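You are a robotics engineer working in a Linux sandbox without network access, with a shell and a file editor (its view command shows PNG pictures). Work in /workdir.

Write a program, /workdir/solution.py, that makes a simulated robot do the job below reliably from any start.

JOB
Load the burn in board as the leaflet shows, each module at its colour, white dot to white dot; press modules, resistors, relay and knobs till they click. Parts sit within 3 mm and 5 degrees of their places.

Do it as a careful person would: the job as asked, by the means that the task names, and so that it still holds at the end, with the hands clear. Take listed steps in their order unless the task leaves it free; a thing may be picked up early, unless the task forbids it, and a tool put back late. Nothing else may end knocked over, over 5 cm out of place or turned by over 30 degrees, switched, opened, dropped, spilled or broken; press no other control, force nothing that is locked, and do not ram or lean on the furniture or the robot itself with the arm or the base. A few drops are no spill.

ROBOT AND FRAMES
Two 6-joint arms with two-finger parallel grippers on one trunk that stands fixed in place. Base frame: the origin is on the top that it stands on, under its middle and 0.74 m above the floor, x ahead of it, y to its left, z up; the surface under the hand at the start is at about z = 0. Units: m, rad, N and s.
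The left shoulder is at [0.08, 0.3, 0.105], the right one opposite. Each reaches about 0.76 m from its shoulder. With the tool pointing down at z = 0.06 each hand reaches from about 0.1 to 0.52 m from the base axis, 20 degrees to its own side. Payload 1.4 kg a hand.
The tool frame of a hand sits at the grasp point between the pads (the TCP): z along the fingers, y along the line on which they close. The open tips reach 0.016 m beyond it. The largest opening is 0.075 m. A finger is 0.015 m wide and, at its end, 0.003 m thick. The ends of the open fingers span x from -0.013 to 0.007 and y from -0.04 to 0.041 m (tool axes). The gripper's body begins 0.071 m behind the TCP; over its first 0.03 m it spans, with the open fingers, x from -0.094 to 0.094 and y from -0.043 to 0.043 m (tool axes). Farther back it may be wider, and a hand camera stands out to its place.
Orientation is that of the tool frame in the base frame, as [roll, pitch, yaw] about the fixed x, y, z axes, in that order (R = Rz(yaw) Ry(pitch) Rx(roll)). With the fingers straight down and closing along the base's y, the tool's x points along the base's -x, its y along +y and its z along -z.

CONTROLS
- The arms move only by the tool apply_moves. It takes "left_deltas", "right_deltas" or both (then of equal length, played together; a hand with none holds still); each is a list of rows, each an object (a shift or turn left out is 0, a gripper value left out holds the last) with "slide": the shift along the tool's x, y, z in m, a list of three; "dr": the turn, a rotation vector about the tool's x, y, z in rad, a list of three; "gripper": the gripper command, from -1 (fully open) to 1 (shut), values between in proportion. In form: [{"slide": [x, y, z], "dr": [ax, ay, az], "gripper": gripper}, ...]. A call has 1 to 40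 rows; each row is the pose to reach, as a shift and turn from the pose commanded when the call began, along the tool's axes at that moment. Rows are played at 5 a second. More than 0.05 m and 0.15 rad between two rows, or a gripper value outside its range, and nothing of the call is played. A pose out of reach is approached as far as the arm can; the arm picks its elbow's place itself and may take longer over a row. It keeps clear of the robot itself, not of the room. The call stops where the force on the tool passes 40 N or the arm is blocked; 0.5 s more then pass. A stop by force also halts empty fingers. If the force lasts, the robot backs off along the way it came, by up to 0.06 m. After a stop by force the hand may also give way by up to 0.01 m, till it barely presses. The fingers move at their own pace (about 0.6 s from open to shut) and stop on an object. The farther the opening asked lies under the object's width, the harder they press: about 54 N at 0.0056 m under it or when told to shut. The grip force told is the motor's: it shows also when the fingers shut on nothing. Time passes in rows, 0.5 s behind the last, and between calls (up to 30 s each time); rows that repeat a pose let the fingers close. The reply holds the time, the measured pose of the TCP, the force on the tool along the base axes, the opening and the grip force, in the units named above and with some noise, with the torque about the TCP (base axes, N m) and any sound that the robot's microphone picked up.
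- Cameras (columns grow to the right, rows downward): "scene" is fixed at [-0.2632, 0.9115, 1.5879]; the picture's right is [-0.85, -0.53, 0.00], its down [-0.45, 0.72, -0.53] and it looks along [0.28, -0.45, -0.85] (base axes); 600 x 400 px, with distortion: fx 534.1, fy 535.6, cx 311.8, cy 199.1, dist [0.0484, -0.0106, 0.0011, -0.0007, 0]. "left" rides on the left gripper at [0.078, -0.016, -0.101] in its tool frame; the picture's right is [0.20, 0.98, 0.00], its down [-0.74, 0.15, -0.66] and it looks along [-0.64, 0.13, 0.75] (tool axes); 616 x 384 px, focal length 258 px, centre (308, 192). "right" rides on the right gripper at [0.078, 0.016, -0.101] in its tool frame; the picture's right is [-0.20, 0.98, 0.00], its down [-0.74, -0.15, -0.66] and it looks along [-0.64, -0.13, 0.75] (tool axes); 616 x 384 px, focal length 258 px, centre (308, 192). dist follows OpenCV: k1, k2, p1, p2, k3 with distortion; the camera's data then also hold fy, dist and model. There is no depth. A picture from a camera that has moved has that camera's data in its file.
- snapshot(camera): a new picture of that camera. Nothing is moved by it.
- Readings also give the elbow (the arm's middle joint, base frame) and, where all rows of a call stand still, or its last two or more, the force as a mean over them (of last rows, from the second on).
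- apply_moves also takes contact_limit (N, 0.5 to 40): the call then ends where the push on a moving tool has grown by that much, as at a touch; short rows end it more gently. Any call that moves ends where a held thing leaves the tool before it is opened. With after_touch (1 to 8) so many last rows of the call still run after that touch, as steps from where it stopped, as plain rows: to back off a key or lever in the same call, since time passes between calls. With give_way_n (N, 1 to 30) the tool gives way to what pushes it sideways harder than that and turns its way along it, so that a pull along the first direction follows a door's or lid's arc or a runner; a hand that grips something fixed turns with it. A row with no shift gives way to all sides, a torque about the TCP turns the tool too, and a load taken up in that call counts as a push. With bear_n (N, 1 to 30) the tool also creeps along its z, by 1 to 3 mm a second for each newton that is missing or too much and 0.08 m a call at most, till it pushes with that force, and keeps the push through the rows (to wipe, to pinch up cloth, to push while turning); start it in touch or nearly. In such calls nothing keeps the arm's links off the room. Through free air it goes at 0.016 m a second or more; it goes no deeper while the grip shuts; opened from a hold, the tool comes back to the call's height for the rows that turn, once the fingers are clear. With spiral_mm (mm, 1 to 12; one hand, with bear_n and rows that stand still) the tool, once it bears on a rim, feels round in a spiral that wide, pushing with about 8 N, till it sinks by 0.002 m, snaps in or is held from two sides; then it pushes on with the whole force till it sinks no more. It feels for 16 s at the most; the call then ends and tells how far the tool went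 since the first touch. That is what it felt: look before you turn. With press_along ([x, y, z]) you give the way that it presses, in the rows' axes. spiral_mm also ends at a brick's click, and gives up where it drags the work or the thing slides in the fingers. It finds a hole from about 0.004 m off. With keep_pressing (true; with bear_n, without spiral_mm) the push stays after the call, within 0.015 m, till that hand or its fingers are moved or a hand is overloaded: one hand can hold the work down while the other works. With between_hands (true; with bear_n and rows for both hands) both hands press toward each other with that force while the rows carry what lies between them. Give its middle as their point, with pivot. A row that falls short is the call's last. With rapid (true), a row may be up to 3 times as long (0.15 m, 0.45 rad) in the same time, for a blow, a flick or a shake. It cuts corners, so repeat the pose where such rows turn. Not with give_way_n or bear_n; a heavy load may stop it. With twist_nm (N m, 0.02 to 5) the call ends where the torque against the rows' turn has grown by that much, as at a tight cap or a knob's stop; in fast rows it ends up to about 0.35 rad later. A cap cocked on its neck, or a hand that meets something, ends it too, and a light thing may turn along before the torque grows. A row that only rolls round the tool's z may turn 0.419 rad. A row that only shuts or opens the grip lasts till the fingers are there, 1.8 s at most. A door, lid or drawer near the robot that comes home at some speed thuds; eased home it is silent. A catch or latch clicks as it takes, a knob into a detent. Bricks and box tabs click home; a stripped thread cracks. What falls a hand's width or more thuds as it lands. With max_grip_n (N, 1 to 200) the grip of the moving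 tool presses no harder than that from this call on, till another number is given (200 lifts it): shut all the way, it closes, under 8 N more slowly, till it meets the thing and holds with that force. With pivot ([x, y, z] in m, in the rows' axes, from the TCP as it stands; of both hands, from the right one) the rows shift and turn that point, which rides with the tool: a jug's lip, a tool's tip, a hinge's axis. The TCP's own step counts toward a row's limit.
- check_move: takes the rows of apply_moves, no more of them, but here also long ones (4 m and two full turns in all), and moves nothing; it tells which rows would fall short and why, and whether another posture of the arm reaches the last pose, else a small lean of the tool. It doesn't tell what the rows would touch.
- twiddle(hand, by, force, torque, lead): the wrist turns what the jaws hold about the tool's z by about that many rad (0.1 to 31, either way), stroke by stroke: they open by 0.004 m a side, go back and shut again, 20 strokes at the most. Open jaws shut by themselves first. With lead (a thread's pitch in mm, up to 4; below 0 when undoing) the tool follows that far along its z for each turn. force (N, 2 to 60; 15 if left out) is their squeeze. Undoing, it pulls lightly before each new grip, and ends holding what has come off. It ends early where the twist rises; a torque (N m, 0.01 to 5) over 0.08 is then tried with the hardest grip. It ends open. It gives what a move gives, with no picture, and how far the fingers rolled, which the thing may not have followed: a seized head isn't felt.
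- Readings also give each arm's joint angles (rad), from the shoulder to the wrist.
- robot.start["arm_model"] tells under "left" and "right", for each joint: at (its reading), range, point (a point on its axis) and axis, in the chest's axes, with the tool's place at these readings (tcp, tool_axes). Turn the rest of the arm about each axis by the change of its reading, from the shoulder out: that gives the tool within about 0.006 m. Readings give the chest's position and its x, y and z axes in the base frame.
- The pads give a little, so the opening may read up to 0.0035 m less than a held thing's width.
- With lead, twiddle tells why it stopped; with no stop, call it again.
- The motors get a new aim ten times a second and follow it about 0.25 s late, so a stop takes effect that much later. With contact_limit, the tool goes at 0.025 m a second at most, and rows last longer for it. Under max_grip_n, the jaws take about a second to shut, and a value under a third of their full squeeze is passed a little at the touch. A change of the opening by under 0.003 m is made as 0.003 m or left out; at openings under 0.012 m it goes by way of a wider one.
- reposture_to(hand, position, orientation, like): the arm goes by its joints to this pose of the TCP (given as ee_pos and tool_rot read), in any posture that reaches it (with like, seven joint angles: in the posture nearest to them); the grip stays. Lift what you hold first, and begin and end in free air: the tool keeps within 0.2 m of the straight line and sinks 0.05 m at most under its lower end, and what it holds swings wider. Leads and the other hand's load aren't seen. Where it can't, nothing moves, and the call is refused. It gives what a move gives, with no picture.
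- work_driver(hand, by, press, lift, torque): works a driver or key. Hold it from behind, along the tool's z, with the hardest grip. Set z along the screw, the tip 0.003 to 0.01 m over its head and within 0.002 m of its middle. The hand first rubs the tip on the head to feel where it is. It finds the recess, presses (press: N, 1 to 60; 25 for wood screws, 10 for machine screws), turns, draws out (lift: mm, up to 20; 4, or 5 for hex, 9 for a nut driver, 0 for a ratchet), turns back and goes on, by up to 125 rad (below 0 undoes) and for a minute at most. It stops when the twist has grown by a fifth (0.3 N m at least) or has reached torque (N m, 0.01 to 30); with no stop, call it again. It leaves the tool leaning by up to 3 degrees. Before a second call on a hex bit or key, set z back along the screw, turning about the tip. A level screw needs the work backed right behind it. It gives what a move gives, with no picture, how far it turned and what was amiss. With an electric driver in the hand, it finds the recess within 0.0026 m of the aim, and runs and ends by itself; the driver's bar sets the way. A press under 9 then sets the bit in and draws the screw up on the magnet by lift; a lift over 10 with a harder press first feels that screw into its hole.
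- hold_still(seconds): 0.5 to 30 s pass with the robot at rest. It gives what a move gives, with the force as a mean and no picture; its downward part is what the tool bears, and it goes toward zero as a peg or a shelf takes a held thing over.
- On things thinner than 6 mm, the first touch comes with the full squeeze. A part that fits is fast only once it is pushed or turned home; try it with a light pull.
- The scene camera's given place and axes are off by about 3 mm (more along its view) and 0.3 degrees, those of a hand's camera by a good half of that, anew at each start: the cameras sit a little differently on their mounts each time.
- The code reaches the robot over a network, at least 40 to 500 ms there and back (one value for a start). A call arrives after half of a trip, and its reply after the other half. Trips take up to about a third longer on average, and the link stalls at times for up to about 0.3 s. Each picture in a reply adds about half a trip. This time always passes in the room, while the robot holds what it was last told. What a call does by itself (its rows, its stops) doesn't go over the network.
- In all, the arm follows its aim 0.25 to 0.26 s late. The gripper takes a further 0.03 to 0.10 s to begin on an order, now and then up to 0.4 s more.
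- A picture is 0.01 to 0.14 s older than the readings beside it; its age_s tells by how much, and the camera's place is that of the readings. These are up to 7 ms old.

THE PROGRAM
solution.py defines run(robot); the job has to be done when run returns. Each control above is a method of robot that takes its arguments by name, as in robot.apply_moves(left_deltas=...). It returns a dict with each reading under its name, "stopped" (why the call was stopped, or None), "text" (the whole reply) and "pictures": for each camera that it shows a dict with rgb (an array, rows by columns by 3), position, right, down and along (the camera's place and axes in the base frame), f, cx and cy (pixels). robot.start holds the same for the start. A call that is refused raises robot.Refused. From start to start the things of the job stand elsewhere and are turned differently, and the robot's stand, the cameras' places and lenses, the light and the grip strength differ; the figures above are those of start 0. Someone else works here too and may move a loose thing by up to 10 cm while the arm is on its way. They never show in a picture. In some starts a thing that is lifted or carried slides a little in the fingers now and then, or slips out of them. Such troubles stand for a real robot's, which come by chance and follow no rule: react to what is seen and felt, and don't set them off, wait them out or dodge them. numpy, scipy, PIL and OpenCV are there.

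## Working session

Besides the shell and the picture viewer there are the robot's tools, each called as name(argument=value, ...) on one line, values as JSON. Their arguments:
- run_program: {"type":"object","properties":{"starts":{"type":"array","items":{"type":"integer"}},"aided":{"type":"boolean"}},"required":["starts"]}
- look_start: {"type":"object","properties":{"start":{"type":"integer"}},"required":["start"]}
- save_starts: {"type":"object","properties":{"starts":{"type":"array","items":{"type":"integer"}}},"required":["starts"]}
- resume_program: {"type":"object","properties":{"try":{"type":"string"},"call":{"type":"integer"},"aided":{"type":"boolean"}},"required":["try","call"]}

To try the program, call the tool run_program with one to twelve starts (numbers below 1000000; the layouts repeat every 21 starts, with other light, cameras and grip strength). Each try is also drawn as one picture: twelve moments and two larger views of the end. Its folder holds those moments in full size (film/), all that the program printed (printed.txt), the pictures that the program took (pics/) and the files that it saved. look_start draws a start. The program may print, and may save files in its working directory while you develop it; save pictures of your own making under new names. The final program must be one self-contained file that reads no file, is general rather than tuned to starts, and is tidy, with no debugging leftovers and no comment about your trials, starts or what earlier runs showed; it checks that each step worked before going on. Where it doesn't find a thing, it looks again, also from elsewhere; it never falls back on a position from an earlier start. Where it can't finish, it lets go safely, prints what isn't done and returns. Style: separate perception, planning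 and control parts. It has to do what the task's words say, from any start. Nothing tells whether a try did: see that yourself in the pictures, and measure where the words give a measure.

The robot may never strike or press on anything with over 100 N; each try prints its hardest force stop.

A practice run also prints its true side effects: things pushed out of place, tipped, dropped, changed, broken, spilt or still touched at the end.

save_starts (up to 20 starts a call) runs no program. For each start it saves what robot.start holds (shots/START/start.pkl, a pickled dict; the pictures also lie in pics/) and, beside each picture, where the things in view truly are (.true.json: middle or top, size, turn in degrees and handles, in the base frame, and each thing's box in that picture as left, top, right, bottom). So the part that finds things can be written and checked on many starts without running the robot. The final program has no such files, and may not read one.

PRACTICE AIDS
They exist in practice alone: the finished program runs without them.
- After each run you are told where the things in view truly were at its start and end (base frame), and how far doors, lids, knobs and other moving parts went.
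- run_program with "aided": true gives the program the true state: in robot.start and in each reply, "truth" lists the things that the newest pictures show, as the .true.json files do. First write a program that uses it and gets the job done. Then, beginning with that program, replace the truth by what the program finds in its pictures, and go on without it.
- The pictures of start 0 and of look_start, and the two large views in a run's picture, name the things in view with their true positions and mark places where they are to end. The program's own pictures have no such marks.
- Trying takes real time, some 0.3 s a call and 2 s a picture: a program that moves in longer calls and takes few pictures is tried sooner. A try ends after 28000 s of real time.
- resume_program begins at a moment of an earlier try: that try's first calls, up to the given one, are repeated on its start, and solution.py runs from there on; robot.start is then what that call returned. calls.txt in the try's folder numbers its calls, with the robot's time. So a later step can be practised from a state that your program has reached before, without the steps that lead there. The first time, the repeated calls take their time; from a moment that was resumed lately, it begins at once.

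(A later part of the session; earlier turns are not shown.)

```bash
cd /workdir; cat src/p5b_parts.py src/p6_paths.py
```

```text
@dataclass(eq=False)
class Part:
    kind: Kind
    pose: np.ndarray
    read: bool = False
    seated: bool = False


class Scene:
    """What is known of the bench and the things on it."""

    def __init__(self, arms):
        self.arms = arms
        self.bench, self.slack = shift(0.34), 0.1
        self.board = self.leaflet = self.mat = None
        self.parts, self.sightings = [], []
        self.surveyed = False

    def fixtures(self):
        things = [(STAND, np.eye(4)), (surroundings_shape(self.slack), self.bench)]
        things += [(BOARD, self.board), (LEAFLET, self.leaflet), (MAT, self.mat)]
        return [(shape, T) for shape, T in things if T is not None]

    def things(self, without=None):
        return self.fixtures() + [(part.kind.shape, part.pose) for part in self.parts if part is not without]

    def blockers(self, view, T, radius, things):
        """The solids, in the camera's frame, that may hide a thing of this radius at T."""
        eye, back = view.camera[:3, 3], inverse(view.camera)
        ray = eye + np.linspace(0, 1, 40)[:, None] * (T[:3, 3] - eye)
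        planes = np.concatenate([moved_planes(shape.planes, at) for shape, at in things])
        outside = (planes[..., :3] @ ray.T + planes[..., 3:]).max(1).min(1)
        return moved_planes(planes[outside < radius], back)

    def support(self, point):
        """The height of what a loose part would lie on here."""
        for shape, T in ((BOARD, self.board), (MAT, self.mat)):
            if T is not None and (np.abs(apply(inverse(T), point)[:2]) < np.abs(np.vstack(shape.hulls)).max(0)[:2]).all():
                return BOARD_TOP + 5 * MM if shape is BOARD else MAT_TOP
        return 0.0


class TopView:
    """Several pictures laid together on the bench, each counting where it shows the most detail."""

    CELL = 3 * MM

    def __init__(self, scene, views):
        self.views, self.grid = views, bench_grid(self.CELL)
        self.solids = {view: solids_round(scene, view) for view in views}
        coarse = self.grid[1::3, 1::3] + 0.01 * UP
        self.details = [cv2.resize(self.detail(view, coarse.reshape(-1, 3)).reshape(coarse.shape[:2]),
                                   self.grid.shape[1::-1]) for view in views]

    def detail(self, view, points):
        """Pixels per mm with which a view shows level faces at these points; 0 where it does not."""
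        sight = view.camera[:3, 3] - points
        distance = np.linalg.norm(sight, axis=1)
        shown = view.sees(points)
        shown[shown] = ~hidden(points[shown], view.camera[:3, 3], self.solids[view], -6 * MM)
        return (shown * view.focal[0] * MM / distance * np.sqrt(np.maximum(sight[:, 2] / distance, 0))).astype(np.float32)

    def evidence(self, colour, height):
        weights = [detail ** 4 for detail in self.details]
        total = sum(weight * from_above(view, colour, self.grid, height) for view, weight in zip(self.views, weights))
        return (total / (sum(weights) + 0.2 ** 4)).astype(np.float32)

    def matches(self, shape, yaws, height=0.0):
        """For each cell, the best agreement of a level shape that stands there, from -1 to 1, and its yaw."""
        patches = {colour: rows[rows[:, 5] > 0.5] for colour, rows in shape.patches.items()}
        size = int(max(np.linalg.norm(rows[:, :2], axis=1).max() for rows in patches.values()) / self.CELL) + 2
        layers = [(self.evidence(colour, height + z), rows[rows[:, 2].round(2) == z])
                  for colour, rows in patches.items() for z in np.unique(rows[:, 2].round(2))]
        scores = []
        for yaw in yaws:
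            score = 0
            for seen, rows in layers:
                kernel = np.zeros((2 * size + 1, 2 * size + 1), np.float32)
                cells = np.round(apply(turn(2, yaw), rows[:, :3])[:, :2] / self.CELL).astype(int) + size
                np.add.at(kernel, tuple(cells.T), rows[:, 6])
                score = score + cv2.filter2D(seen, -1, kernel, borderType=cv2.BORDER_CONSTANT)
            scores.append(score)
        total = sum(np.abs(rows[:, 6]).sum() for _, rows in layers)
        return np.max(scores, axis=0) / total, yaws[np.argmax(scores, axis=0)]

    def best_match(self, shape, yaws, least):
        score, yaw = self.matches(shape, yaws)
        cell = np.unravel_index(score.argmax(), score.shape)
        return planar(*self.grid[cell][:2], yaw[cell]) if score[cell] > least else None

    def peaks(self, score, least, apart):
        """The cells where a score is greatest within some distance, the best first."""
        size = 2 * int(apart / self.CELL) + 1
        cells = np.argwhere((score >= cv2.dilate(score, np.ones((size, size)))) & (score > least))
        return sorted(map(tuple, cells), key=lambda cell: -score[cell])

    def best_views(self, points, count):
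        merit = np.array([self.detail(view, points).mean() * (self.detail(view, points) > 0).mean() ** 2 for view in self.views])
        return [self.views[k] for k in np.argsort(-merit)[:count] if merit[k] > 0.2]


def solids_round(scene, view):
    """The robot's own solids and the leaflet, in the base frame, as they stood for a view."""
    shapes = [(STAND, np.eye(4)), (arm_shape(view.hand, view.angles, False), np.eye(4))]
    shapes += [(arm_shape(hand, angles), np.eye(4)) for hand, angles in view.others.items()]
    shapes += [(LEAFLET, scene.leaflet)] if scene.leaflet is not None else []
    return np.concatenate([moved_planes(shape.planes, T) for shape, T in shapes])


def level_doubt(T, across, up, tilt, yaw):
    """Independent errors of a pose along the base's axes, as moves in its own frame."""
    return np.kron(np.eye(2), T[:3, :3].T) @ np.diag([across, across, up, tilt, tilt, yaw])


def fit_part(view, kind, guess, root, blockers=None, search=True):
    """Fits a part near a guess in the camera's frame; root holds the guess's errors as columns."""
    prior = np.linalg.inv(root @ root.T + 1e-10 * np.eye(6))
    near = search_pose(view, kind.shape, guess, root) if search else guess
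    fit = fit_edges(view, kind.shape, near, prior, blockers, (3, 2, 1.5, 1.5), anchor=guess)
    score, shown = colour_score(view, kind.shape, fit.pose[None])
    fit.match = float(score[0] / max(shown[0], 1))
    return fit


def resting(kind, faces, point, support, yaws):
    """Poses of a part that lies at a point with one of these faces up."""
    tops = np.abs(faces[:, 2, :3]) @ kind.half
    return (pose(None, np.c_[np.tile(point[:2], (len(tops), 1)), support + tops])[:, None] @ turn(2, yaws) @ faces[:, None]).reshape(-1, 4, 4)


def fit_lying(view, kind, point, support, blockers):
    """Fits a part that lies somehow within a centimetre or so of a point."""
    lying = resting(kind, kind.lies, point, support, np.arange(0, 360, 15) * DEG)
    lying = (pose(None, mm(*itertools.product((-8, -4, 0, 4, 8), (-8, -4, 0, 4, 8), (0,))))[:, None] @ lying).reshape(-1, 4, 4)
    score, shown = colour_score(view, kind.shape, inverse(view.camera) @ lying, 1.5)
    fits = []
    for _ in range(3):
        T = lying[score.argmax()]
        fits.append(fit_part(view, kind, inverse(view.camera) @ T, level_doubt(T, 3 * MM, 2 * MM, 0.06, 0.15), blockers))
        score[gap(T @ kind.same_look[:, None], lying)[1].min(0) < 0.45] = -np.inf
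    return max(fits, key=merit)


def merit(fit):
    return fit.quality + fit.match


def find_parts(scene, top, kind):
    """Candidates for loose parts of a kind, as poses with their merit, the best first."""
    if kind.name == "heat sink":
        score, yaws = top.matches(kind.shape, np.arange(0, 180, 2) * DEG, kind.half[2])
        cells = top.peaks(score, -0.1, 0.02)
    else:
        seen = top.evidence(kind.colour, kind.half.min() * 1.5)
        size = np.median(kind.half) / top.CELL
        score = cv2.GaussianBlur(seen, (0, 0), 0.75 * size) - cv2.GaussianBlur(seen, (0, 0), 2.2 * size)
        cells = top.peaks(score, 0.2, 0.012)
    found = []
    for cell in cells:
        point = top.grid[cell]
        x, y, _ = point - scene.bench[:3, 3]
        if x > BENCH_BACK or abs(y) > BENCH_SIDE - 0.02 or scene.support(point) > MAT_TOP:
            continue
        fits = []
        for view in top.best_views(point + mm((0, 0, 20), (15, 0, 5), (-15, 0, 5), (0, 15, 5), (0, -15, 5)), 2):
            blockers = scene.blockers(view, pose(None, point), kind.half.max() * 1.5, scene.things())
            if kind.name == "heat sink":
                T = planar(*point[:2], yaws[cell], kind.half[2])
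                fit = fit_part(view, kind, inverse(view.camera) @ T, level_doubt(T, 4 * MM, 1.5 * MM, 0.01, 0.03), blockers)
            else:
                fit = fit_lying(view, kind, point, scene.support(point), blockers)
            fits.append((merit(fit), view, fit, score[cell]))
        if fits:
            found.append(fits)
        if len(found) > kind.count + 8:
            break
    return found


# ======================================================================================
# Planning: clearance, routes and places to look from
# ======================================================================================

class Terrain:
    """How high things stand, on a grid of 1 mm, and the same with everything widened by a margin."""

    CORNER = np.array([-0.15, -0.8])
    CELLS = np.array([1000, 1600])

    def __init__(self, ground=None):
        self.heights = np.zeros(self.CELLS, np.float32) if ground is None else ground.heights.copy()
        self.widened = {}

    def add(self, shape, T):
        for corners, planes in zip(shape.hulls, moved_planes(shape.planes, T)):
            corners = apply(T, corners)
            cells = np.round((corners[:, :2] - self.CORNER) / MM).astype(np.int32)
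            low, high = np.clip(cells.min(0), 0, self.CELLS - 1), np.clip(cells.max(0) + 1, 1, self.CELLS)
            inside = np.zeros(high - low, np.uint8)
            cv2.fillConvexPoly(inside, cv2.convexHull(np.ascontiguousarray((cells - low)[:, ::-1], np.int32)), 1)
            x, y = (np.arange(a, b) * MM + origin for a, b, origin in zip(low, high, self.CORNER))
            top = np.full(inside.shape, corners[:, 2].max())
            for a, b, c, d in planes[(planes[:, 2] > 0.1) & (planes[:, 2] < 0.9999)]:
                top = np.minimum(top, -(a * x[:, None] + b * y + d) / c)
            window = self.heights[low[0]:high[0], low[1]:high[1]]
            np.maximum(window, top * inside, out=window, casting="unsafe")
        self.widened = {}
        return self

    def height(self, points, margin_mm=0):
        """The greatest height within an even number of millimetres of each point."""
        if margin_mm not in self.widened:
            start = max((m for m in self.widened if m < margin_mm), default=0)
            heights = self.widened.get(start, self.heights)
            for element in (cv2.MORPH_RECT, cv2.MORPH_CROSS):
                heights = cv2.dilate(heights, cv2.getStructuringElement(element, (3, 3)), iterations=(margin_mm - start) // 2)
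            self.widened[margin_mm] = heights
        cells = np.clip(np.nan_to_num((points[..., :2] - self.CORNER) / MM + 0.5), 0, self.CELLS - 1).astype(np.int32)
        return self.widened[margin_mm][cells[..., 0], cells[..., 1]]

    def clears(self, points, beside_mm, above_mm):
        """Whether all points of each set keep these distances from everything."""
        return (points[..., 2] > self.height(points, beside_mm) + above_mm * MM).all(-1)


def surface_points(corners, spacing):
    """Points all over a convex solid, about this far apart."""
    points = [corners]
    for a, b, c in corners[ConvexHull(corners).simplices]:
        n = int(max(np.linalg.norm(b - a), np.linalg.norm(c - a), np.linalg.norm(c - b)) / spacing * 1.5) + 1
        u, v = (np.array(np.triu_indices(n + 1)) / n)[..., None]
        points.append(a + u * (b - a) + (1 - v) * (c - a))
    points = np.vstack(points)
    return points[np.unique(np.round(points / spacing), axis=0, return_index=True)[1]]


@lru_cache(maxsize=None)
def hand_points(hand, opening_mm):
    """Points on the fingers' ends, and points on the rest of the hand with its camera."""
    tip_a, root_a, base_a, tip_b, root_b, base_b, body = hand_shape(opening_mm).hulls
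    camera = apply(CAMERA_MOUNT[hand], mm(*itertools.product((-21, 21), (-21, 21), (-23, 2))))
    ends = np.vstack([surface_points(tip, 4 * MM) for tip in (tip_a, tip_b)])
    rest = [surface_points(solid, 13 * MM) for solid in (root_a, base_a, root_b, base_b, body, camera)]
    return ends, np.vstack(rest)


@lru_cache(maxsize=None)
def part_points(kind):
    return np.vstack([surface_points(corners, 6 * MM) for corners in kind.shape.hulls])


# Room to keep, in mm: beside and above the fingers' ends, then beside and above the rest of the hand.
TIGHT, SNUG, ROOMY, FREE = (2, 1, 6, 3), (4, 1, 10, 4), (6, 4, 12, 8), (16, 15, 20, 18)


@dataclass
class Outfit:
    """What an arm moves about: its hand at an opening and the points, in the tool's frame, of what it holds."""
    calibration: Calibration
    opening: float = WIDEST
    load: np.ndarray = field(default_factory=lambda: np.zeros((0, 3)))

    def clears(self, terrain, angles, room, tools=None):
        """For a stack of joint angles: whether they are allowed and leave this room."""
        hand = self.calibration.hand
        good = joint_room(angles) > 0.01
        tools = self.calibration.tool(angles) if tools is None else tools
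        ends, rest = hand_points(hand, round(self.opening / MM))
        joints = chain(hand, angles)[1]
        wrist = np.stack([joints[:, 3], joints[:, 4], (joints[:, 2] + joints[:, 3] * 2) / 3,
                          (tools @ (-0.044, 0, -0.12, 1))[:, :3]], axis=1)
        good[good] = terrain.clears(wrist[good], 50, 45)
        good[good] = terrain.clears(apply(tools[good], np.vstack([ends, self.load])), *room[:2])
        good[good] = terrain.clears(apply(tools[good], rest), *room[2:])
        return good


def effort(angles):
    """A measure of how long a change of the joint angles takes."""
    return np.linalg.norm(angles * (1.3, 1.3, 1.0, 0.7, 0.7, 0.6), axis=-1)


def joint_line(a, b, step=0.02):
    return np.linspace(a, b, int(effort(b - a) / step) + 2)


def tool_line(calibration, start, end, step=2 * MM):
    """Joint angles along the straight way between two tool poses."""
    distance, angle = gap(start, end)
    return calibration.angles(between(start, end, np.linspace(0, 1, int(max(distance, angle * 0.15) / step) + 2)))


def raised(calibration, angles):
    """Poses above the given one, some drawn in as well, each tipped no more than the wrist needs."""
    tool = calibration.tool(angles)
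    frame = pose(turn(2, angles[0])[:3, :3], tool[:3, 3])
    options = [angles]
    for lift, back in [(0.02, 0), (0.04, 0), (0.07, 0), (0.11, 0), (0.16, 0), (0.05, 0.06), (0.1, 0.12), (0.15, 0.2)]:
        tips = np.array([0, 8, -8, 16, -16, 24, 32, 45]) * DEG
        solved = calibration.angles(frame @ shift(-back, 0, lift) @ turn(1, -tips) @ inverse(frame) @ tool)
        options += list(solved[joint_room(solved) > 0.03][:1])
    return options


def plan_route(terrain, outfit, start, goal):
    """A short clear way between two sets of joint angles, closely spaced, or None."""
    corners = mm((0, -40, 15), (0, 40, 15), (-94, 0, -60), (94, 0, -90))
    ends = [apply(outfit.calibration.tool(a), corners) for a in (start, goal)]

    def is_clear(a, b):
        line = joint_line(a, b)
        tools = outfit.calibration.tool(line)
        away = np.minimum(*(np.linalg.norm(apply(tools, corners) - end, axis=2).max(1) for end in ends))
        return all(outfit.clears(terrain, line[part], room, tools[part]).all() for room, part in
                   ((FREE, away >= 0.04), (ROOMY, (away >= 0.018) & (away < 0.04)), (TIGHT, (away > 0.006) & (away < 0.018))))

    firsts = [a for a in raised(outfit.calibration, start) if is_clear(start, a)]
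    lasts = [a for a in raised(outfit.calibration, goal) if is_clear(a, goal)]
    routes = [np.array([start, a, b, goal]) for a in firsts for b in lasts]
    routes.sort(key=lambda route: effort(np.diff(route, axis=0)).sum())
    for route in routes:
        if is_clear(route[1], route[2]):
            return np.vstack([joint_line(a, b) for a, b in zip(route, route[1:])])
    return None


class Lookouts:
    """Postures of one arm from which its camera looks down on the bench."""

    def __init__(self, hand, view):
        rng = np.random.default_rng(1)
        angles = rng.uniform((-1.5, -0.7, 0.6, 0.3, -0.8, -1.95), (1.5, 1.2, 2.3, 1.45, 0.8, 1.95), (60000, 6))
        tools = chain(hand, angles)[0]
        cameras = tools @ CAMERA_MOUNT[hand]
        x, y, z = tools[:, :3, 3].T
        good = (z > 0.06) & (z < 0.33) & (x > 0.1) & (y * SIDE[hand] > -0.08) & (y * SIDE[hand] < 0.56)
        good &= (tools[:, 2, 2] < -0.6) & (cameras[:, 2, 2] < -0.45)
        self.angles = angles[good][:2500]
        self.view = view
        self.zone = cv2.erode(view.free, np.ones((21, 21)))

    def detail(self, calibration, points, normal=UP):
        """Pixels per mm with which each posture sees each point of a face; 0 where it does not."""
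        cameras = calibration.tool(self.angles) @ CAMERA_MOUNT[calibration.hand]
        local = apply(inverse(cameras), points).astype(np.float32)
        distance = np.linalg.norm(local, axis=2)
        facing = -np.einsum("vpi,vi->vp", local, normal @ cameras[:, :3, :3]) / distance
        shown = sample(self.zone, self.view.pixels(local)) * (local[..., 2] > 0.05) * (facing > 0.45)
        return shown * self.view.focal[0] * MM / distance * np.sqrt(np.maximum(facing, 0))
```

```bash
cd /workdir; cat src/p8_arm.py src/exp5.py src/dev.py src/devwrap.py src/fake.py mk.sh tmp/det.py
```

```text
# ======================================================================================
# Control: one arm
# ======================================================================================

class Trouble(Exception):
    """A step did not go as planned."""


def read_pose(reply, hand):
    return pose(Rotation.from_euler("xyz", reply[hand + "_tool_rot"]).as_matrix(), reply[hand + "_ee_pos"])


class Arm:
    """Moves one arm through its joints, making up for their friction and their softness."""

    STIFFNESS = np.array([80.0, 80, 80, 10, 10, 10])
    JERK = np.array([2.0, 3, 3, 2.5, 2.5, 2.5]) * 1e-3
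    BACKLASH = 3e-3

    def __init__(self, robot, hand):
        self.robot, self.hand = robot, hand
        self.calibration = Calibration(hand)
        self.friction = np.array([6.5, 17, 16, 12.5, 13, 10.5]) * 1e-3
        self.sag = np.array([0, -2, -3, 0, 0, 0]) * 1e-3
        self.angles = joint_angles(hand, read_pose(robot.start, hand))
        self.sense = np.zeros(6)
        self.command = None
        self.mounts = []
        self.mount, self.gain = CAMERA_MOUNT[hand], np.ones(3)
        self.clicks = 0
        self.read(robot.start)

    @property
    def tool(self):
        return self.calibration.tool(self.angles, self.sense)

    def read(self, reply, by_way_of=()):
        self.reading = read_pose(reply, self.hand)
        for angles in [*by_way_of, joint_angles(self.hand, self.reading)]:
            self.sense = np.clip(self.sense + (angles - self.angles) / self.BACKLASH, -1, 1)
            self.angles = angles
        self.opening = reply[self.hand + "_opening"]
        self.force = np.array(reply.get(self.hand + "_mean force", reply[self.hand + "_ft_force"]))
        self.clicks += any("click" in str(value) for name, value in reply.items() if "sound" in name)

    def snapshot(self):
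        """A picture from the hand's camera."""
        picture = self.robot.snapshot(camera=self.hand)["pictures"][self.hand]
        told = camera_pose(picture)
        self.mounts.append(to_vector(inverse(self.reading @ CAMERA_MOUNT[self.hand]) @ told))
        given = CAMERA_MOUNT[self.hand] @ from_vector(np.median(self.mounts, axis=0))
        return HandView(picture, self, joint_angles(self.hand, told @ inverse(given)))

    def take_command(self):
        """Sets the commanded pose to the present one, so that it is known. The hand must be in free air."""
        reading = chain(self.hand, np.clip(self.angles, JOINT_LOW + 0.02, JOINT_HIGH - 0.02))[0]
        self.read(self.robot.reposture_to(hand=self.hand, position=reading[:3, 3].tolist(),
                                          orientation=Rotation.from_matrix(reading[:3, :3]).as_euler("xyz").tolist()))
        self.command = joint_angles(self.hand, reading)

    def send(self, commands, opening=None, by_way_of=()):
        """Plays a row for each set of commanded joint angles."""
        commands = np.clip(commands, JOINT_LOW + 0.003, JOINT_HIGH - 0.003)
        for first in range(0, len(commands), 40):
            batch = commands[first:first + 40]
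            moves = to_vector(inverse(chain(self.hand, self.command)[0]) @ chain(self.hand, batch)[0])
            rows = [{"slide": move[:3].tolist(), "dr": move[3:].tolist()} for move in moves]
            if opening is not None:
                rows[0]["gripper"] = float(np.clip(1 - 2 * opening / WIDEST, -1, 1))
            reply = self.robot.apply_moves(**{self.hand + "_deltas": rows})
            short = [value for name, value in reply.items() if "out of reach" in name]
            if reply["stopped"] or short:
                self.read(reply)
                self.command = self.angles.copy()
                raise Trouble(f"the {self.hand} arm stopped: {reply['stopped'] or short}")
            self.read(reply, by_way_of if first + 40 >= len(commands) else ())
            self.command = batch[-1]

    def lead(self, direction):
        """How far the command has to run ahead of the joints for them to turn this way."""
        return self.sag + self.friction * direction

    def follow(self, path, pace=1.0, opening=None, rest=1):
        """Goes along closely spaced joint angles and eases to a stop; a pace of 1 is the fastest."""
        directions, direction = [], np.zeros(6)
        for step in np.diff(path, axis=0):
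            share = np.abs(step) / max(np.abs(step).max(), 1e-9)
            direction = np.where(share > 0, np.sign(step) * np.minimum(share * 40, 1), direction)
            directions.append(direction)
        commands = path[1:] + self.lead(np.array(directions))
        commands = np.vstack([self.command, path[0] + self.lead(0.7 * directions[0]), commands])
        tools = chain(self.hand, commands)[0]
        distance, angle = gap(tools[:-1], tools[1:])
        planned = chain(self.hand, path)[0]
        travel, swing = gap(planned[:-1], planned[1:])
        slow = np.r_[0, np.maximum(travel / 0.04, swing / 0.12)] / pace
        rows = np.r_[0, np.cumsum(np.maximum(np.maximum(distance / 0.044, angle / 0.135), slow) + 1e-9)]
        braking = min(1.0, rows[-1] / 2)
        count = int(np.ceil(rows[-1] + braking))
        times = np.arange(1, count + 1) * (rows[-1] + braking) / count
        late = np.maximum(times - (rows[-1] - braking), 0)
        marks = times - late ** 2 / (4 * braking)
        commands = np.array([np.interp(marks, rows, joint) for joint in commands.T]).T
        self.send(np.vstack([commands, commands[[-1] * rest]]), opening, path[1:-1])

    def nudge(self, change):
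        """Turns some joints a little and leaves the others without strain."""
        direction = np.sign(change)
        change = change - self.calibration.terms[2] * (direction - self.sense) * np.abs(direction)
        ahead = (self.command - self.angles - self.sag) * direction
        lead = self.sag + direction * np.maximum(self.friction, ahead)
        self.send(np.tile(self.angles + change + lead, (2, 1)))

    def settle(self, target, points, tolerance, tries=6, upward=0.5):
        """Steers until points that ride with the tool are within tolerance of where the target puts them.

        Every joint that turns jerks a little, so each step uses only those that are worth it.
        """
        weights = np.array([1, 1, upward])
        lever = (self.tool @ (0, 0, -0.2, 1))[:3]
        for _ in range(tries):
            tool = self.tool
            now = apply(tool, points)
            miss = (apply(target, points) - now) * weights
            twist = to_vector(target @ inverse(tool))[3:] * 0.02
            if np.linalg.norm(miss, axis=1).max() < tolerance:
                return True
            J = (point_jacobian(self.hand, self.angles, now) * weights).swapaxes(1, 2).reshape(-1, 6)
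            J = np.vstack([J / len(points) ** 0.5, chain(self.hand, self.angles)[2].T * 0.02])
            wanted = np.r_[miss.ravel() / len(points) ** 0.5, twist]
            options = []
            for used in itertools.product((0, 1), repeat=6):
                change = np.linalg.solve((J * used).T @ (J * used) + np.eye(6) * 1e-4, (J * used).T @ wanted)
                left = np.square(wanted - J @ change).sum() + np.square(J * used * self.JERK).sum()
                options.append((left, change))
            self.nudge(min(options[1:], key=lambda option: option[0])[1])
        return False


def run(robot):
    arms = {hand: Arm(robot, hand) for hand in HANDS}
    def ground(T, slack): return Terrain().add(stand_shape(), np.eye(4)).add(surroundings_shape(slack), T).add(unseen_shape(slack), T)
    terrain = ground(shift(0.34), 0.1)
    views, sightings, board = [], [], None
    cells = bench_grid(0.025).reshape(-1, 3)
    cells = cells[(np.abs(cells[:, 1]) < 0.55) & (cells[:, 0] > 0.04) & (cells[:, 0] < 0.72) & ((cells[:, 0] < 0.56) | (np.abs(cells[:, 1]) > 0.22))]
    seen = np.zeros(len(cells))
    def go(arm, goal):
        path = plan_route(terrain, Outfit(arm.calibration), arm.angles, goal)
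        if path is None: print('no route'); return False
        arm.follow(path, rest=2); return True
    for hand in HANDS: arms[hand].take_command()
    park = {h: np.array([0.35 * SIDE[h], -0.65, 2.15, 1.35, 0, 0]) for h in HANDS}
    for h in HANDS: arms[h].follow(joint_line(arms[h].angles, park[h]))
    for hand in HANDS:
        arm = arms[hand]
        look = Lookouts(hand, HandView(robot.start['pictures'][hand], arm, arm.angles))
        ok = Outfit(arm.calibration).clears(terrain, look.angles, FREE)
        used = []
        def shoot(merit):
            for k in np.argsort(-np.where(ok, merit, -1e9))[:10]:
                if go(arm, look.angles[k]): break
            used.append(look.angles[k]); views.append(arm.snapshot()); return k
        centre = np.exp(-np.square((cells[:, :2] - (0.34, 0)) / (0.12, 0.16)).sum(1))
        detail = np.minimum(look.detail(arm.calibration, cells), 0.8)
        count = 0
        for attempt in range(9):
            points = cells if board is None else apply(board, BOARD.patches['green'][::12, :3])
            merit = detail @ centre if board is None else np.minimum(look.detail(arm.calibration, points), 1.0).sum(1)
            merit = merit / merit[ok].max()
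            for a in used: merit = merit * (1 - np.exp(-np.square((look.angles - a) * (1, 1, 1, 1, 1.5, 0.7)).sum(1) / 1.0))
            k = shoot(merit - 0.04 * effort(look.angles - arm.angles)); v = views[-1]
            seen = np.maximum(seen, detail[k])
            fit = None if board is None else search_board(v, inverse(v.camera) @ board, 4 if count < 2 else 2)
            if fit is None or not board_is_sure(fit, 300): fit = find_board(v)
            print(fit and round(fit.quality, 2), end=' ')
            if fit:
                sightings.append(sighting(v, fit)); count += 1
                board = calibrate({h: arms[h].calibration for h in HANDS}, sightings, v.camera @ fit.pose if board is None else board)
                terrain = ground(shift(*board[:2, 3]), 0); ok = Outfit(arm.calibration).clears(terrain, look.angles, FREE)
            if count == 4: break
        mine = np.where(cells[:, 1] * SIDE[hand] > -0.05, 1, 0.2)
        for attempt in range(7):
            gain = np.maximum(detail - seen, 0) ** 2 @ mine
            if gain[ok].max() < 1.5: break
            k = shoot(gain / gain[ok].max() - 0.04 * effort(look.angles - arm.angles))
            seen = np.maximum(seen, detail[k])
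        rng = np.random.default_rng(int(abs(robot.start['left_ee_pos'][2]) * 1e5))
        for spot in range(2):
            while True:
                T = planar(rng.uniform(.22, .35), rng.uniform(-.02, .2) * SIDE[hand], rng.uniform(-2.5, 2.5), .1) @ DOWN @ turn(1, rng.uniform(-.3, .3))
                a = arm.calibration.angles(T)
                if joint_room(a) > .1 and Outfit(arm.calibration).clears(terrain, a[None], FREE)[0] and go(arm, a): break
            pts = mm((13, 20, 22), (-13, -20, 22), (13, -20, 22), (-13, 20, 22))
            for rep in range(2):
                n = robot.n; e0 = np.abs(apply(T, pts) - apply(arm.tool, pts)).max(0) * 1e3
                r = arm.settle(T, pts, 0.6 * MM)
                T2 = shift(0, 0, -0.008) @ T
                arm.follow(tool_line(arm.calibration, arm.tool, T2) - arm.calibration.angles(arm.tool) + arm.angles, pace=0.15); T = T2
        go(arm, park[hand])
    print(board[:2, 3])
import sys,pickle,cv2,numpy as np,time,glob
sys.path.insert(0,'/workdir/src')
import explib as X
np.set_printoptions(precision=4,suppress=True,linewidth=200)
for _f in sorted(glob.glob('/workdir/src/p[0-9]*.py')): exec(compile(open(_f).read(),_f,'exec'))
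rot_z=lambda a:turn(2,a)
def snaps(run): return [e for e in pickle.load(open(f'/workdir/runs/{run}/log.pkl','rb')) if e['kind']=='snap']
def draw(view,items,sc=2,crop=None,gamma=1):
    im=view.picture['rgb'][...,::-1]
    im=(255*(np.clip(im,0,255)/255.)**(1/gamma)).astype(np.uint8)
    im=cv2.resize(im,None,fx=sc,fy=sc,interpolation=cv2.INTER_CUBIC)
    for it in items:
        shape,T=it[:2];col=it[2] if len(it)>2 else (0,255,255)
        e=visible_edges(view,shape,T,it[3] if len(it)>3 else None)
        for u in view.pixels(apply(T,e[:,:3])):
            cv2.circle(im,tuple(int(x) for x in ((u+.5)*sc-.5)*16),8 if sc<4 else 14,col,-1,cv2.LINE_AA,4)
    if crop is not None:
        x,y,w,h=[int(v*sc) for v in crop];P=int(300*sc);im=np.pad(im,((P,P),(P,P),(0,0)))[max(0,P+y-h):P+y+h,max(0,P+x-w):P+x+w]
    return cv2.rotate(im,cv2.ROTATE_180)
def tile(ims,cols,out):
    ims=list(ims);H=max(i.shape[0] for i in ims);W=max(i.shape[1] for i in ims)
    ims=[np.pad(i,((0,H-i.shape[0]),(0,W-i.shape[1]),(0,0))) for i in ims]
    while len(ims)%cols: ims.append(np.zeros_like(ims[0]))
    cv2.imwrite(out,np.vstack([np.hstack(ims[i:i+cols]) for i in range(0,len(ims),cols)]))
def label(im,t):
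    im=np.ascontiguousarray(im);cv2.putText(im,t,(3,14),0,.45,(0,0,0),3);cv2.putText(im,t,(3,14),0,.45,(255,255,255),1);return im
def tune(build,P,obs,names=None,reaches=(3,3,2,2,1.5,1.5,1.5),damp=.05,verbose=True):
    """obs: list of dict(v=view,T=pose,prior=info,anchor=pose or None,arg=extra for build,blockers)"""
    P=dict(P);names=names or list(P)
    for reach in reaches:
        H=np.eye(len(names))*damp;g=np.zeros(len(names));res={};qs=[];cache={}
        for o in obs:
            arg=o.get('arg',())
            if arg not in cache:
                B=build(P,*arg);base=B.edges[:,:3].copy()
                dP=np.stack([(build({**P,n:P[n]+.01},*arg).edges[:,:3]-base)/.01 for n in names],-1)
                B.edges[:,16]=B.edges[:,16]+np.arange(len(base))*100;cache[arg]=B,dP
            B,dP=cache[arg];v=o['v'];anchor=o.setdefault('anchor',o['T'])
            f=fit_edges(v,B,o['T'],o['prior'],o.get('blockers'),reaches=(reach,reach),anchor=anchor);o['T']=T=f.pose;qs.append(f.quality);o['q']=f.quality
            e=visible_edges(v,B,T,o.get('blockers'));idx=(e[:,16]//100).astype(int);tag=(e[:,16]%100).astype(int)
            if len(e)<12: continue
            found,n,st=measure_edges(v,e,T,reach)
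            miss=((found-v.pixels(apply(T,e[:,:3])))*n).sum(1)
            w=ramp(st,3,14)/(1+(miss/(.35*reach))**2)**2/(.8*reach)**2
            J=edge_jacobian(v,e[:,:3],n,T);Jp=np.einsum('ni,nik->nk',J[:,:3],dP[idx])
            A=np.linalg.inv(J.T@(J*w[:,None])+o['prior']);C=Jp.T@(J*w[:,None])
            H+=Jp.T@(Jp*w[:,None])-C@A@C.T;g+=Jp.T@(w*miss)-C@A@(J.T@(w*miss)-o['prior']@to_vector(inverse(anchor)@T))
            for t in set(tag): res.setdefault(t,[]).append(np.c_[miss,st][tag==t])
        for n,x in zip(names,np.linalg.solve(H,g)): P[n]+=x*1.2
    if verbose:
        print('quality',np.round(qs,2));print({n:round(float(x),2) for n,x in P.items()})
        for t,r in sorted(res.items()):
            r=np.vstack(r);print(t,len(r),'med %.2f medabs %.2f strength %.0f'%(np.median(r[:,0]),np.median(abs(r[:,0])),np.median(r[:,1])),end='; ')
        print()
    return P
import os,types
def loadlog(run):
    return pickle.load(open(glob.glob(f'/workdir/runs/{run}/log.pkl')[0],'rb'))
def decode(p): return dict(p,rgb=cv2.imdecode(p['rgb'],1))
def logviews(run,L=None):
    L=L or loadlog(run);calls={e['n']:e for e in L['log'] if e['kind']=='call'};out=[]
    arms={h:types.SimpleNamespace(hand=h,calibration=Calibration(h),mount=CAMERA_MOUNT[h],gain=np.ones(3)) for h in HANDS}
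    for e in L['log']:
        if e['kind']=='view':
            a=arms[e['hand']];a.opening=e['opening'];a.sense=e['sense'];a.mount=e['mount'];a.gain=e.get('gain',np.ones(3));a.calibration.terms=e['terms']
            r=calls[e['n']]['reply'];v=HandView(decode(r['pictures'][e['hand']]),a,e['angles']);v.n=e['n'];v.truth=r.get('truth');out.append(v);o=HANDS[1-HANDS.index(v.hand)];v.others={o:joint_angles(o,read_pose([calls[k]['reply'] for k in sorted(calls) if k<=e['n'] and o+'_ee_pos' in calls[k]['reply']][-1],o))}
    return L,arms,out
def alltruth(L):
    T={}
    for r in [L['start']]+[e['reply'] for e in L['log'] if e['kind']=='call']:
        for t in r.get('truth') or []: T[t['name'],tuple(np.round(t['centre'],3))]=t
    return list(T.values())
def surveyed(run):
    "views with the final calibration and the board's pose"
    f=f'/workdir/tmp/sv_{run}.pkl';L,arms,vs=logviews(run)
    if not os.path.exists(f):
        for h in HANDS:
            own=[v for v in vs if v.hand==h]
            if own: arms[h].mount=fit_mount(own[:5])
        ss=[];board=None
        for v in vs:
            mount=arms[v.hand].mount;v.renew()
            fit=None if board is None else search_board(v,inverse(v.camera)@board,3)
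            if (fit is None or not board_is_sure(fit,300)) and sum(s.hand==v.hand for s in ss)<3: fit=find_board(v)
            if fit and board_is_sure(fit,300):
                ss.append(sighting(v,fit));board=calibrate({h:arms[h].calibration for h in HANDS},ss,v.camera@fit.pose if board is None else board)
        pickle.dump((board,{h:(arms[h].mount,arms[h].calibration.terms) for h in HANDS},len(ss)),open(f,'wb'))
    board,c,n=pickle.load(open(f,'rb'))
    for h in HANDS: arms[h].mount,arms[h].calibration.terms=c[h]
    for h in HANDS: arms[h].gain=colour_balance([v for v in vs if v.hand==h][:4])
    for v in vs: v.renew()
    return L,arms,vs,board
def ortho(vs,x0=-.05,x1=.85,y0=-.8,y1=.8,cell=.001,z=0,F=np.eye(4)):
    x,y=np.mgrid[x1:x0:-cell,y1:y0:-cell];g=apply(F,np.stack([x,y,0*x+z],-1));best=np.zeros(x.shape);im=np.zeros(x.shape+(3,))
    for v in vs:
        l=apply(inverse(v.camera),g);uv=v.pixels(l);w=sample(v.free,uv)*(l[...,2]>.03)*v.camera[2,3]/np.linalg.norm(l,axis=-1)**2.5
        m=w>best;im[m]=sample(v.rgb,uv)[m];best[m]=w[m]
    return im[...,::-1].astype(np.uint8).copy()
RUNS=[os.path.basename(p) for p in sorted(glob.glob('/workdir/runs/00[89]_*')+glob.glob('/workdir/runs/010_*'))]

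def kindof(t):
    n=t['name']
    for w,k in (('red hy','red module'),('blue hy','blue module'),('load res','resistor'),('push knob','knob'),('heat sink','heat sink'),('relay','relay')):
        if n.startswith(w): return k
cv2.setNumThreads(1)


# ---- development logging (not part of the final program) ----
import pickle as _pickle, time as _time, traceback as _tb
_LOG = []
def _note(kind, **k): _LOG.append(dict(kind=kind, **k))
class _Robot:
    def __init__(s, r): s._r = r; s.start = r.start; s.Refused = r.Refused; s.n = 0; s.t = 0; s.pics = 0
    def __getattr__(s, name):
        f = getattr(s._r, name)
        def call(**k):
            s.n += 1
            try: r = f(**k)
            except s.Refused as e:
                print('   REFUSED', name, e); _note('refused', name=name, args=k, text=str(e)); raise
            c = {a: b for a, b in r.items() if a not in ('pictures',)}
            c['pictures'] = {a: dict(p, rgb=cv2.imencode('.png', p['rgb'])[1]) for a, p in (r.get('pictures') or {}).items()}
            s.pics += len(c['pictures']); s.t = r.get('time_s', s.t)
            odd = {a: b for a, b in r.items() if not a.startswith(('left_', 'right_', 'chest', 'time', 'text', 'truth', 'pictures', 'taken', 'left joints allow', 'right joints allow')) and b}
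            if odd: print('   call', s.n, name, odd)
            _note('call', name=name, args=k, reply=c, n=s.n)
            return r
        return call
_run = run
_snapshot = Arm.snapshot
def _snap(arm):
    v = _snapshot(arm); v.n = arm.robot.n
    _note('view', n=v.n, hand=v.hand, angles=v.angles, sense=v.sense, opening=v.opening, mount=v.mount, terms=arm.calibration.terms.copy())
    return v
Arm.snapshot = _snap
_send = Arm.send
def _sendlog(arm, commands, *a, **k):
    before = dict(angles=arm.angles.copy(), command=arm.command.copy(), sense=arm.sense.copy())
    try: _send(arm, commands, *a, **k)
    finally: _note('send', n=arm.robot.n, hand=arm.hand, before=before, commands=np.array(commands), angles=arm.angles.copy(), force=arm.force, by=_tb.extract_stack()[-2].name)
Arm.send = _sendlog
def run(robot):
    global _R
    np.set_printoptions(precision=2, suppress=True, linewidth=200)
    _R = _Robot(robot); t = _time.process_time()
    try: _run(_R)
    except Exception: print(_tb.format_exc()); raise
    finally:
        print('calls', _R.n, 'pictures', _R.pics, 'sim', _R.t, 'cpu %.0f' % (_time.process_time() - t))
        _pickle.dump(dict(start=robot.start, log=_LOG), open('log.pkl', 'wb'))
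"""offline stand-in: ideal arm, blank pictures; checks row limits"""
import numpy as np,pickle
class Fake:
    class Refused(Exception): pass
    def __init__(s,G,start=0):
        s.G=G;s.start=pickle.load(open(f'/workdir/shots/{start}/start.pkl','rb'));s.T={h:G['read_pose'](s.start,h) for h in('left','right')};s.r=dict(s.start);s.rows=0
    def reply(s):
        for h,T in s.T.items(): s.r[h+'_ee_pos']=T[:3,3];s.r[h+'_tool_rot']=s.G['Rotation'].from_matrix(T[:3,:3]).as_euler('xyz')
        s.r['time_s']=s.rows*.2;return dict(s.r,pictures={},arm_model=None)
    def reposture_to(s,hand,position,orientation):
        s.T[hand]=s.G['pose'](s.G['Rotation'].from_euler('xyz',orientation).as_matrix(),position);return s.reply()
    def apply_moves(s,**k):
        for key,rows in k.items():
            h=key.split('_')[0];P=s.G['from_vector']([[0]*6]+[r['slide']+r['dr'] for r in rows]);d,a=s.G['gap'](P[:-1],P[1:])
            assert d.max()<.05 and a.max()<.15 and len(rows)<=40,(d,a)
            s.T[h]=s.T[h]@P[-1];s.rows+=len(rows)+2.5
        return s.reply()
    def snapshot(s,camera):
        C=s.T[camera]@s.G['CAMERA_MOUNT'][camera]
        return dict(pictures={camera:dict(s.start['pictures'][camera],position=C[:3,3],right=C[:3,0],down=C[:3,1],along=C[:3,2])})
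if __name__=='__main__':
    import os;os.chdir('/workdir/tmp');G={'__name__':'__main__'};exec(compile(open('/workdir/solution.py').read(),'solution.py','exec'),G);G['run'](Fake(G))
#!/bin/bash
# mk.sh [extra main]  -> solution.py with development logging
cd /workdir; cat src/p[0-9]*.py $@ src/devwrap.py > solution.py; python -c "import ast;ast.parse(open('solution.py').read())"
import sys;sys.path.insert(0,'/workdir/src')
from dev import *
def scene_of(run):
    L,arms,vs,board=surveyed(run);sc=Scene(arms);sc.board=board;sc.bench=shift(*board[:2,3]);sc.slack=0
    top=TopView(sc,vs);sc.leaflet=top.best_match(LEAFLET,np.arange(-12,13,1)*DEG,.3);sc.mat=top.best_match(MAT,np.arange(-90,90,2)*DEG,.3)
    return L,sc,TopView(sc,vs)
if __name__=='__main__':
  for run in sys.argv[1:]:
    t=time.time();L,sc,top=scene_of(run);T=[t for t in alltruth(L) if kindof(t)]
    print(run,sc.leaflet[:2,3]-sc.bench[:2,3],sc.mat[:2,3]-sc.bench[:2,3],time.time()-t,sc.arms['left'].gain);ims=[]
    for kind in KINDS.values():
        t=time.time();F=find_parts(sc,top,kind);print(kind.name,round(time.time()-t,1))
        for fits in F:
            m,v,f,s=max(fits,key=lambda x:x[0]);P=v.camera@f.pose;d=[(np.linalg.norm(P[:2,3]-t['centre'][:2]),t) for t in T if kindof(t)==kind.name];d=min(d,key=lambda x:x[0]) if d else (9,None)
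            print('  %.2f'%s,[(round(f.quality,2),round(f.match,2),f.count) for _,_,f,_ in fits],(P[:3,3]*1e3).round(),(P[:3,3]-d[1]['centre']).round(3)*1e3 if d[0]<.03 else '--')
            u=v.pixels(f.pose[:3,3]);ims.append(label(draw(v,[(kind.shape,f.pose)],3,(*u,28,28)),'%.2f %.2f'%(f.quality,f.match)))
    tile(ims,8,'tmp/a.png')
```

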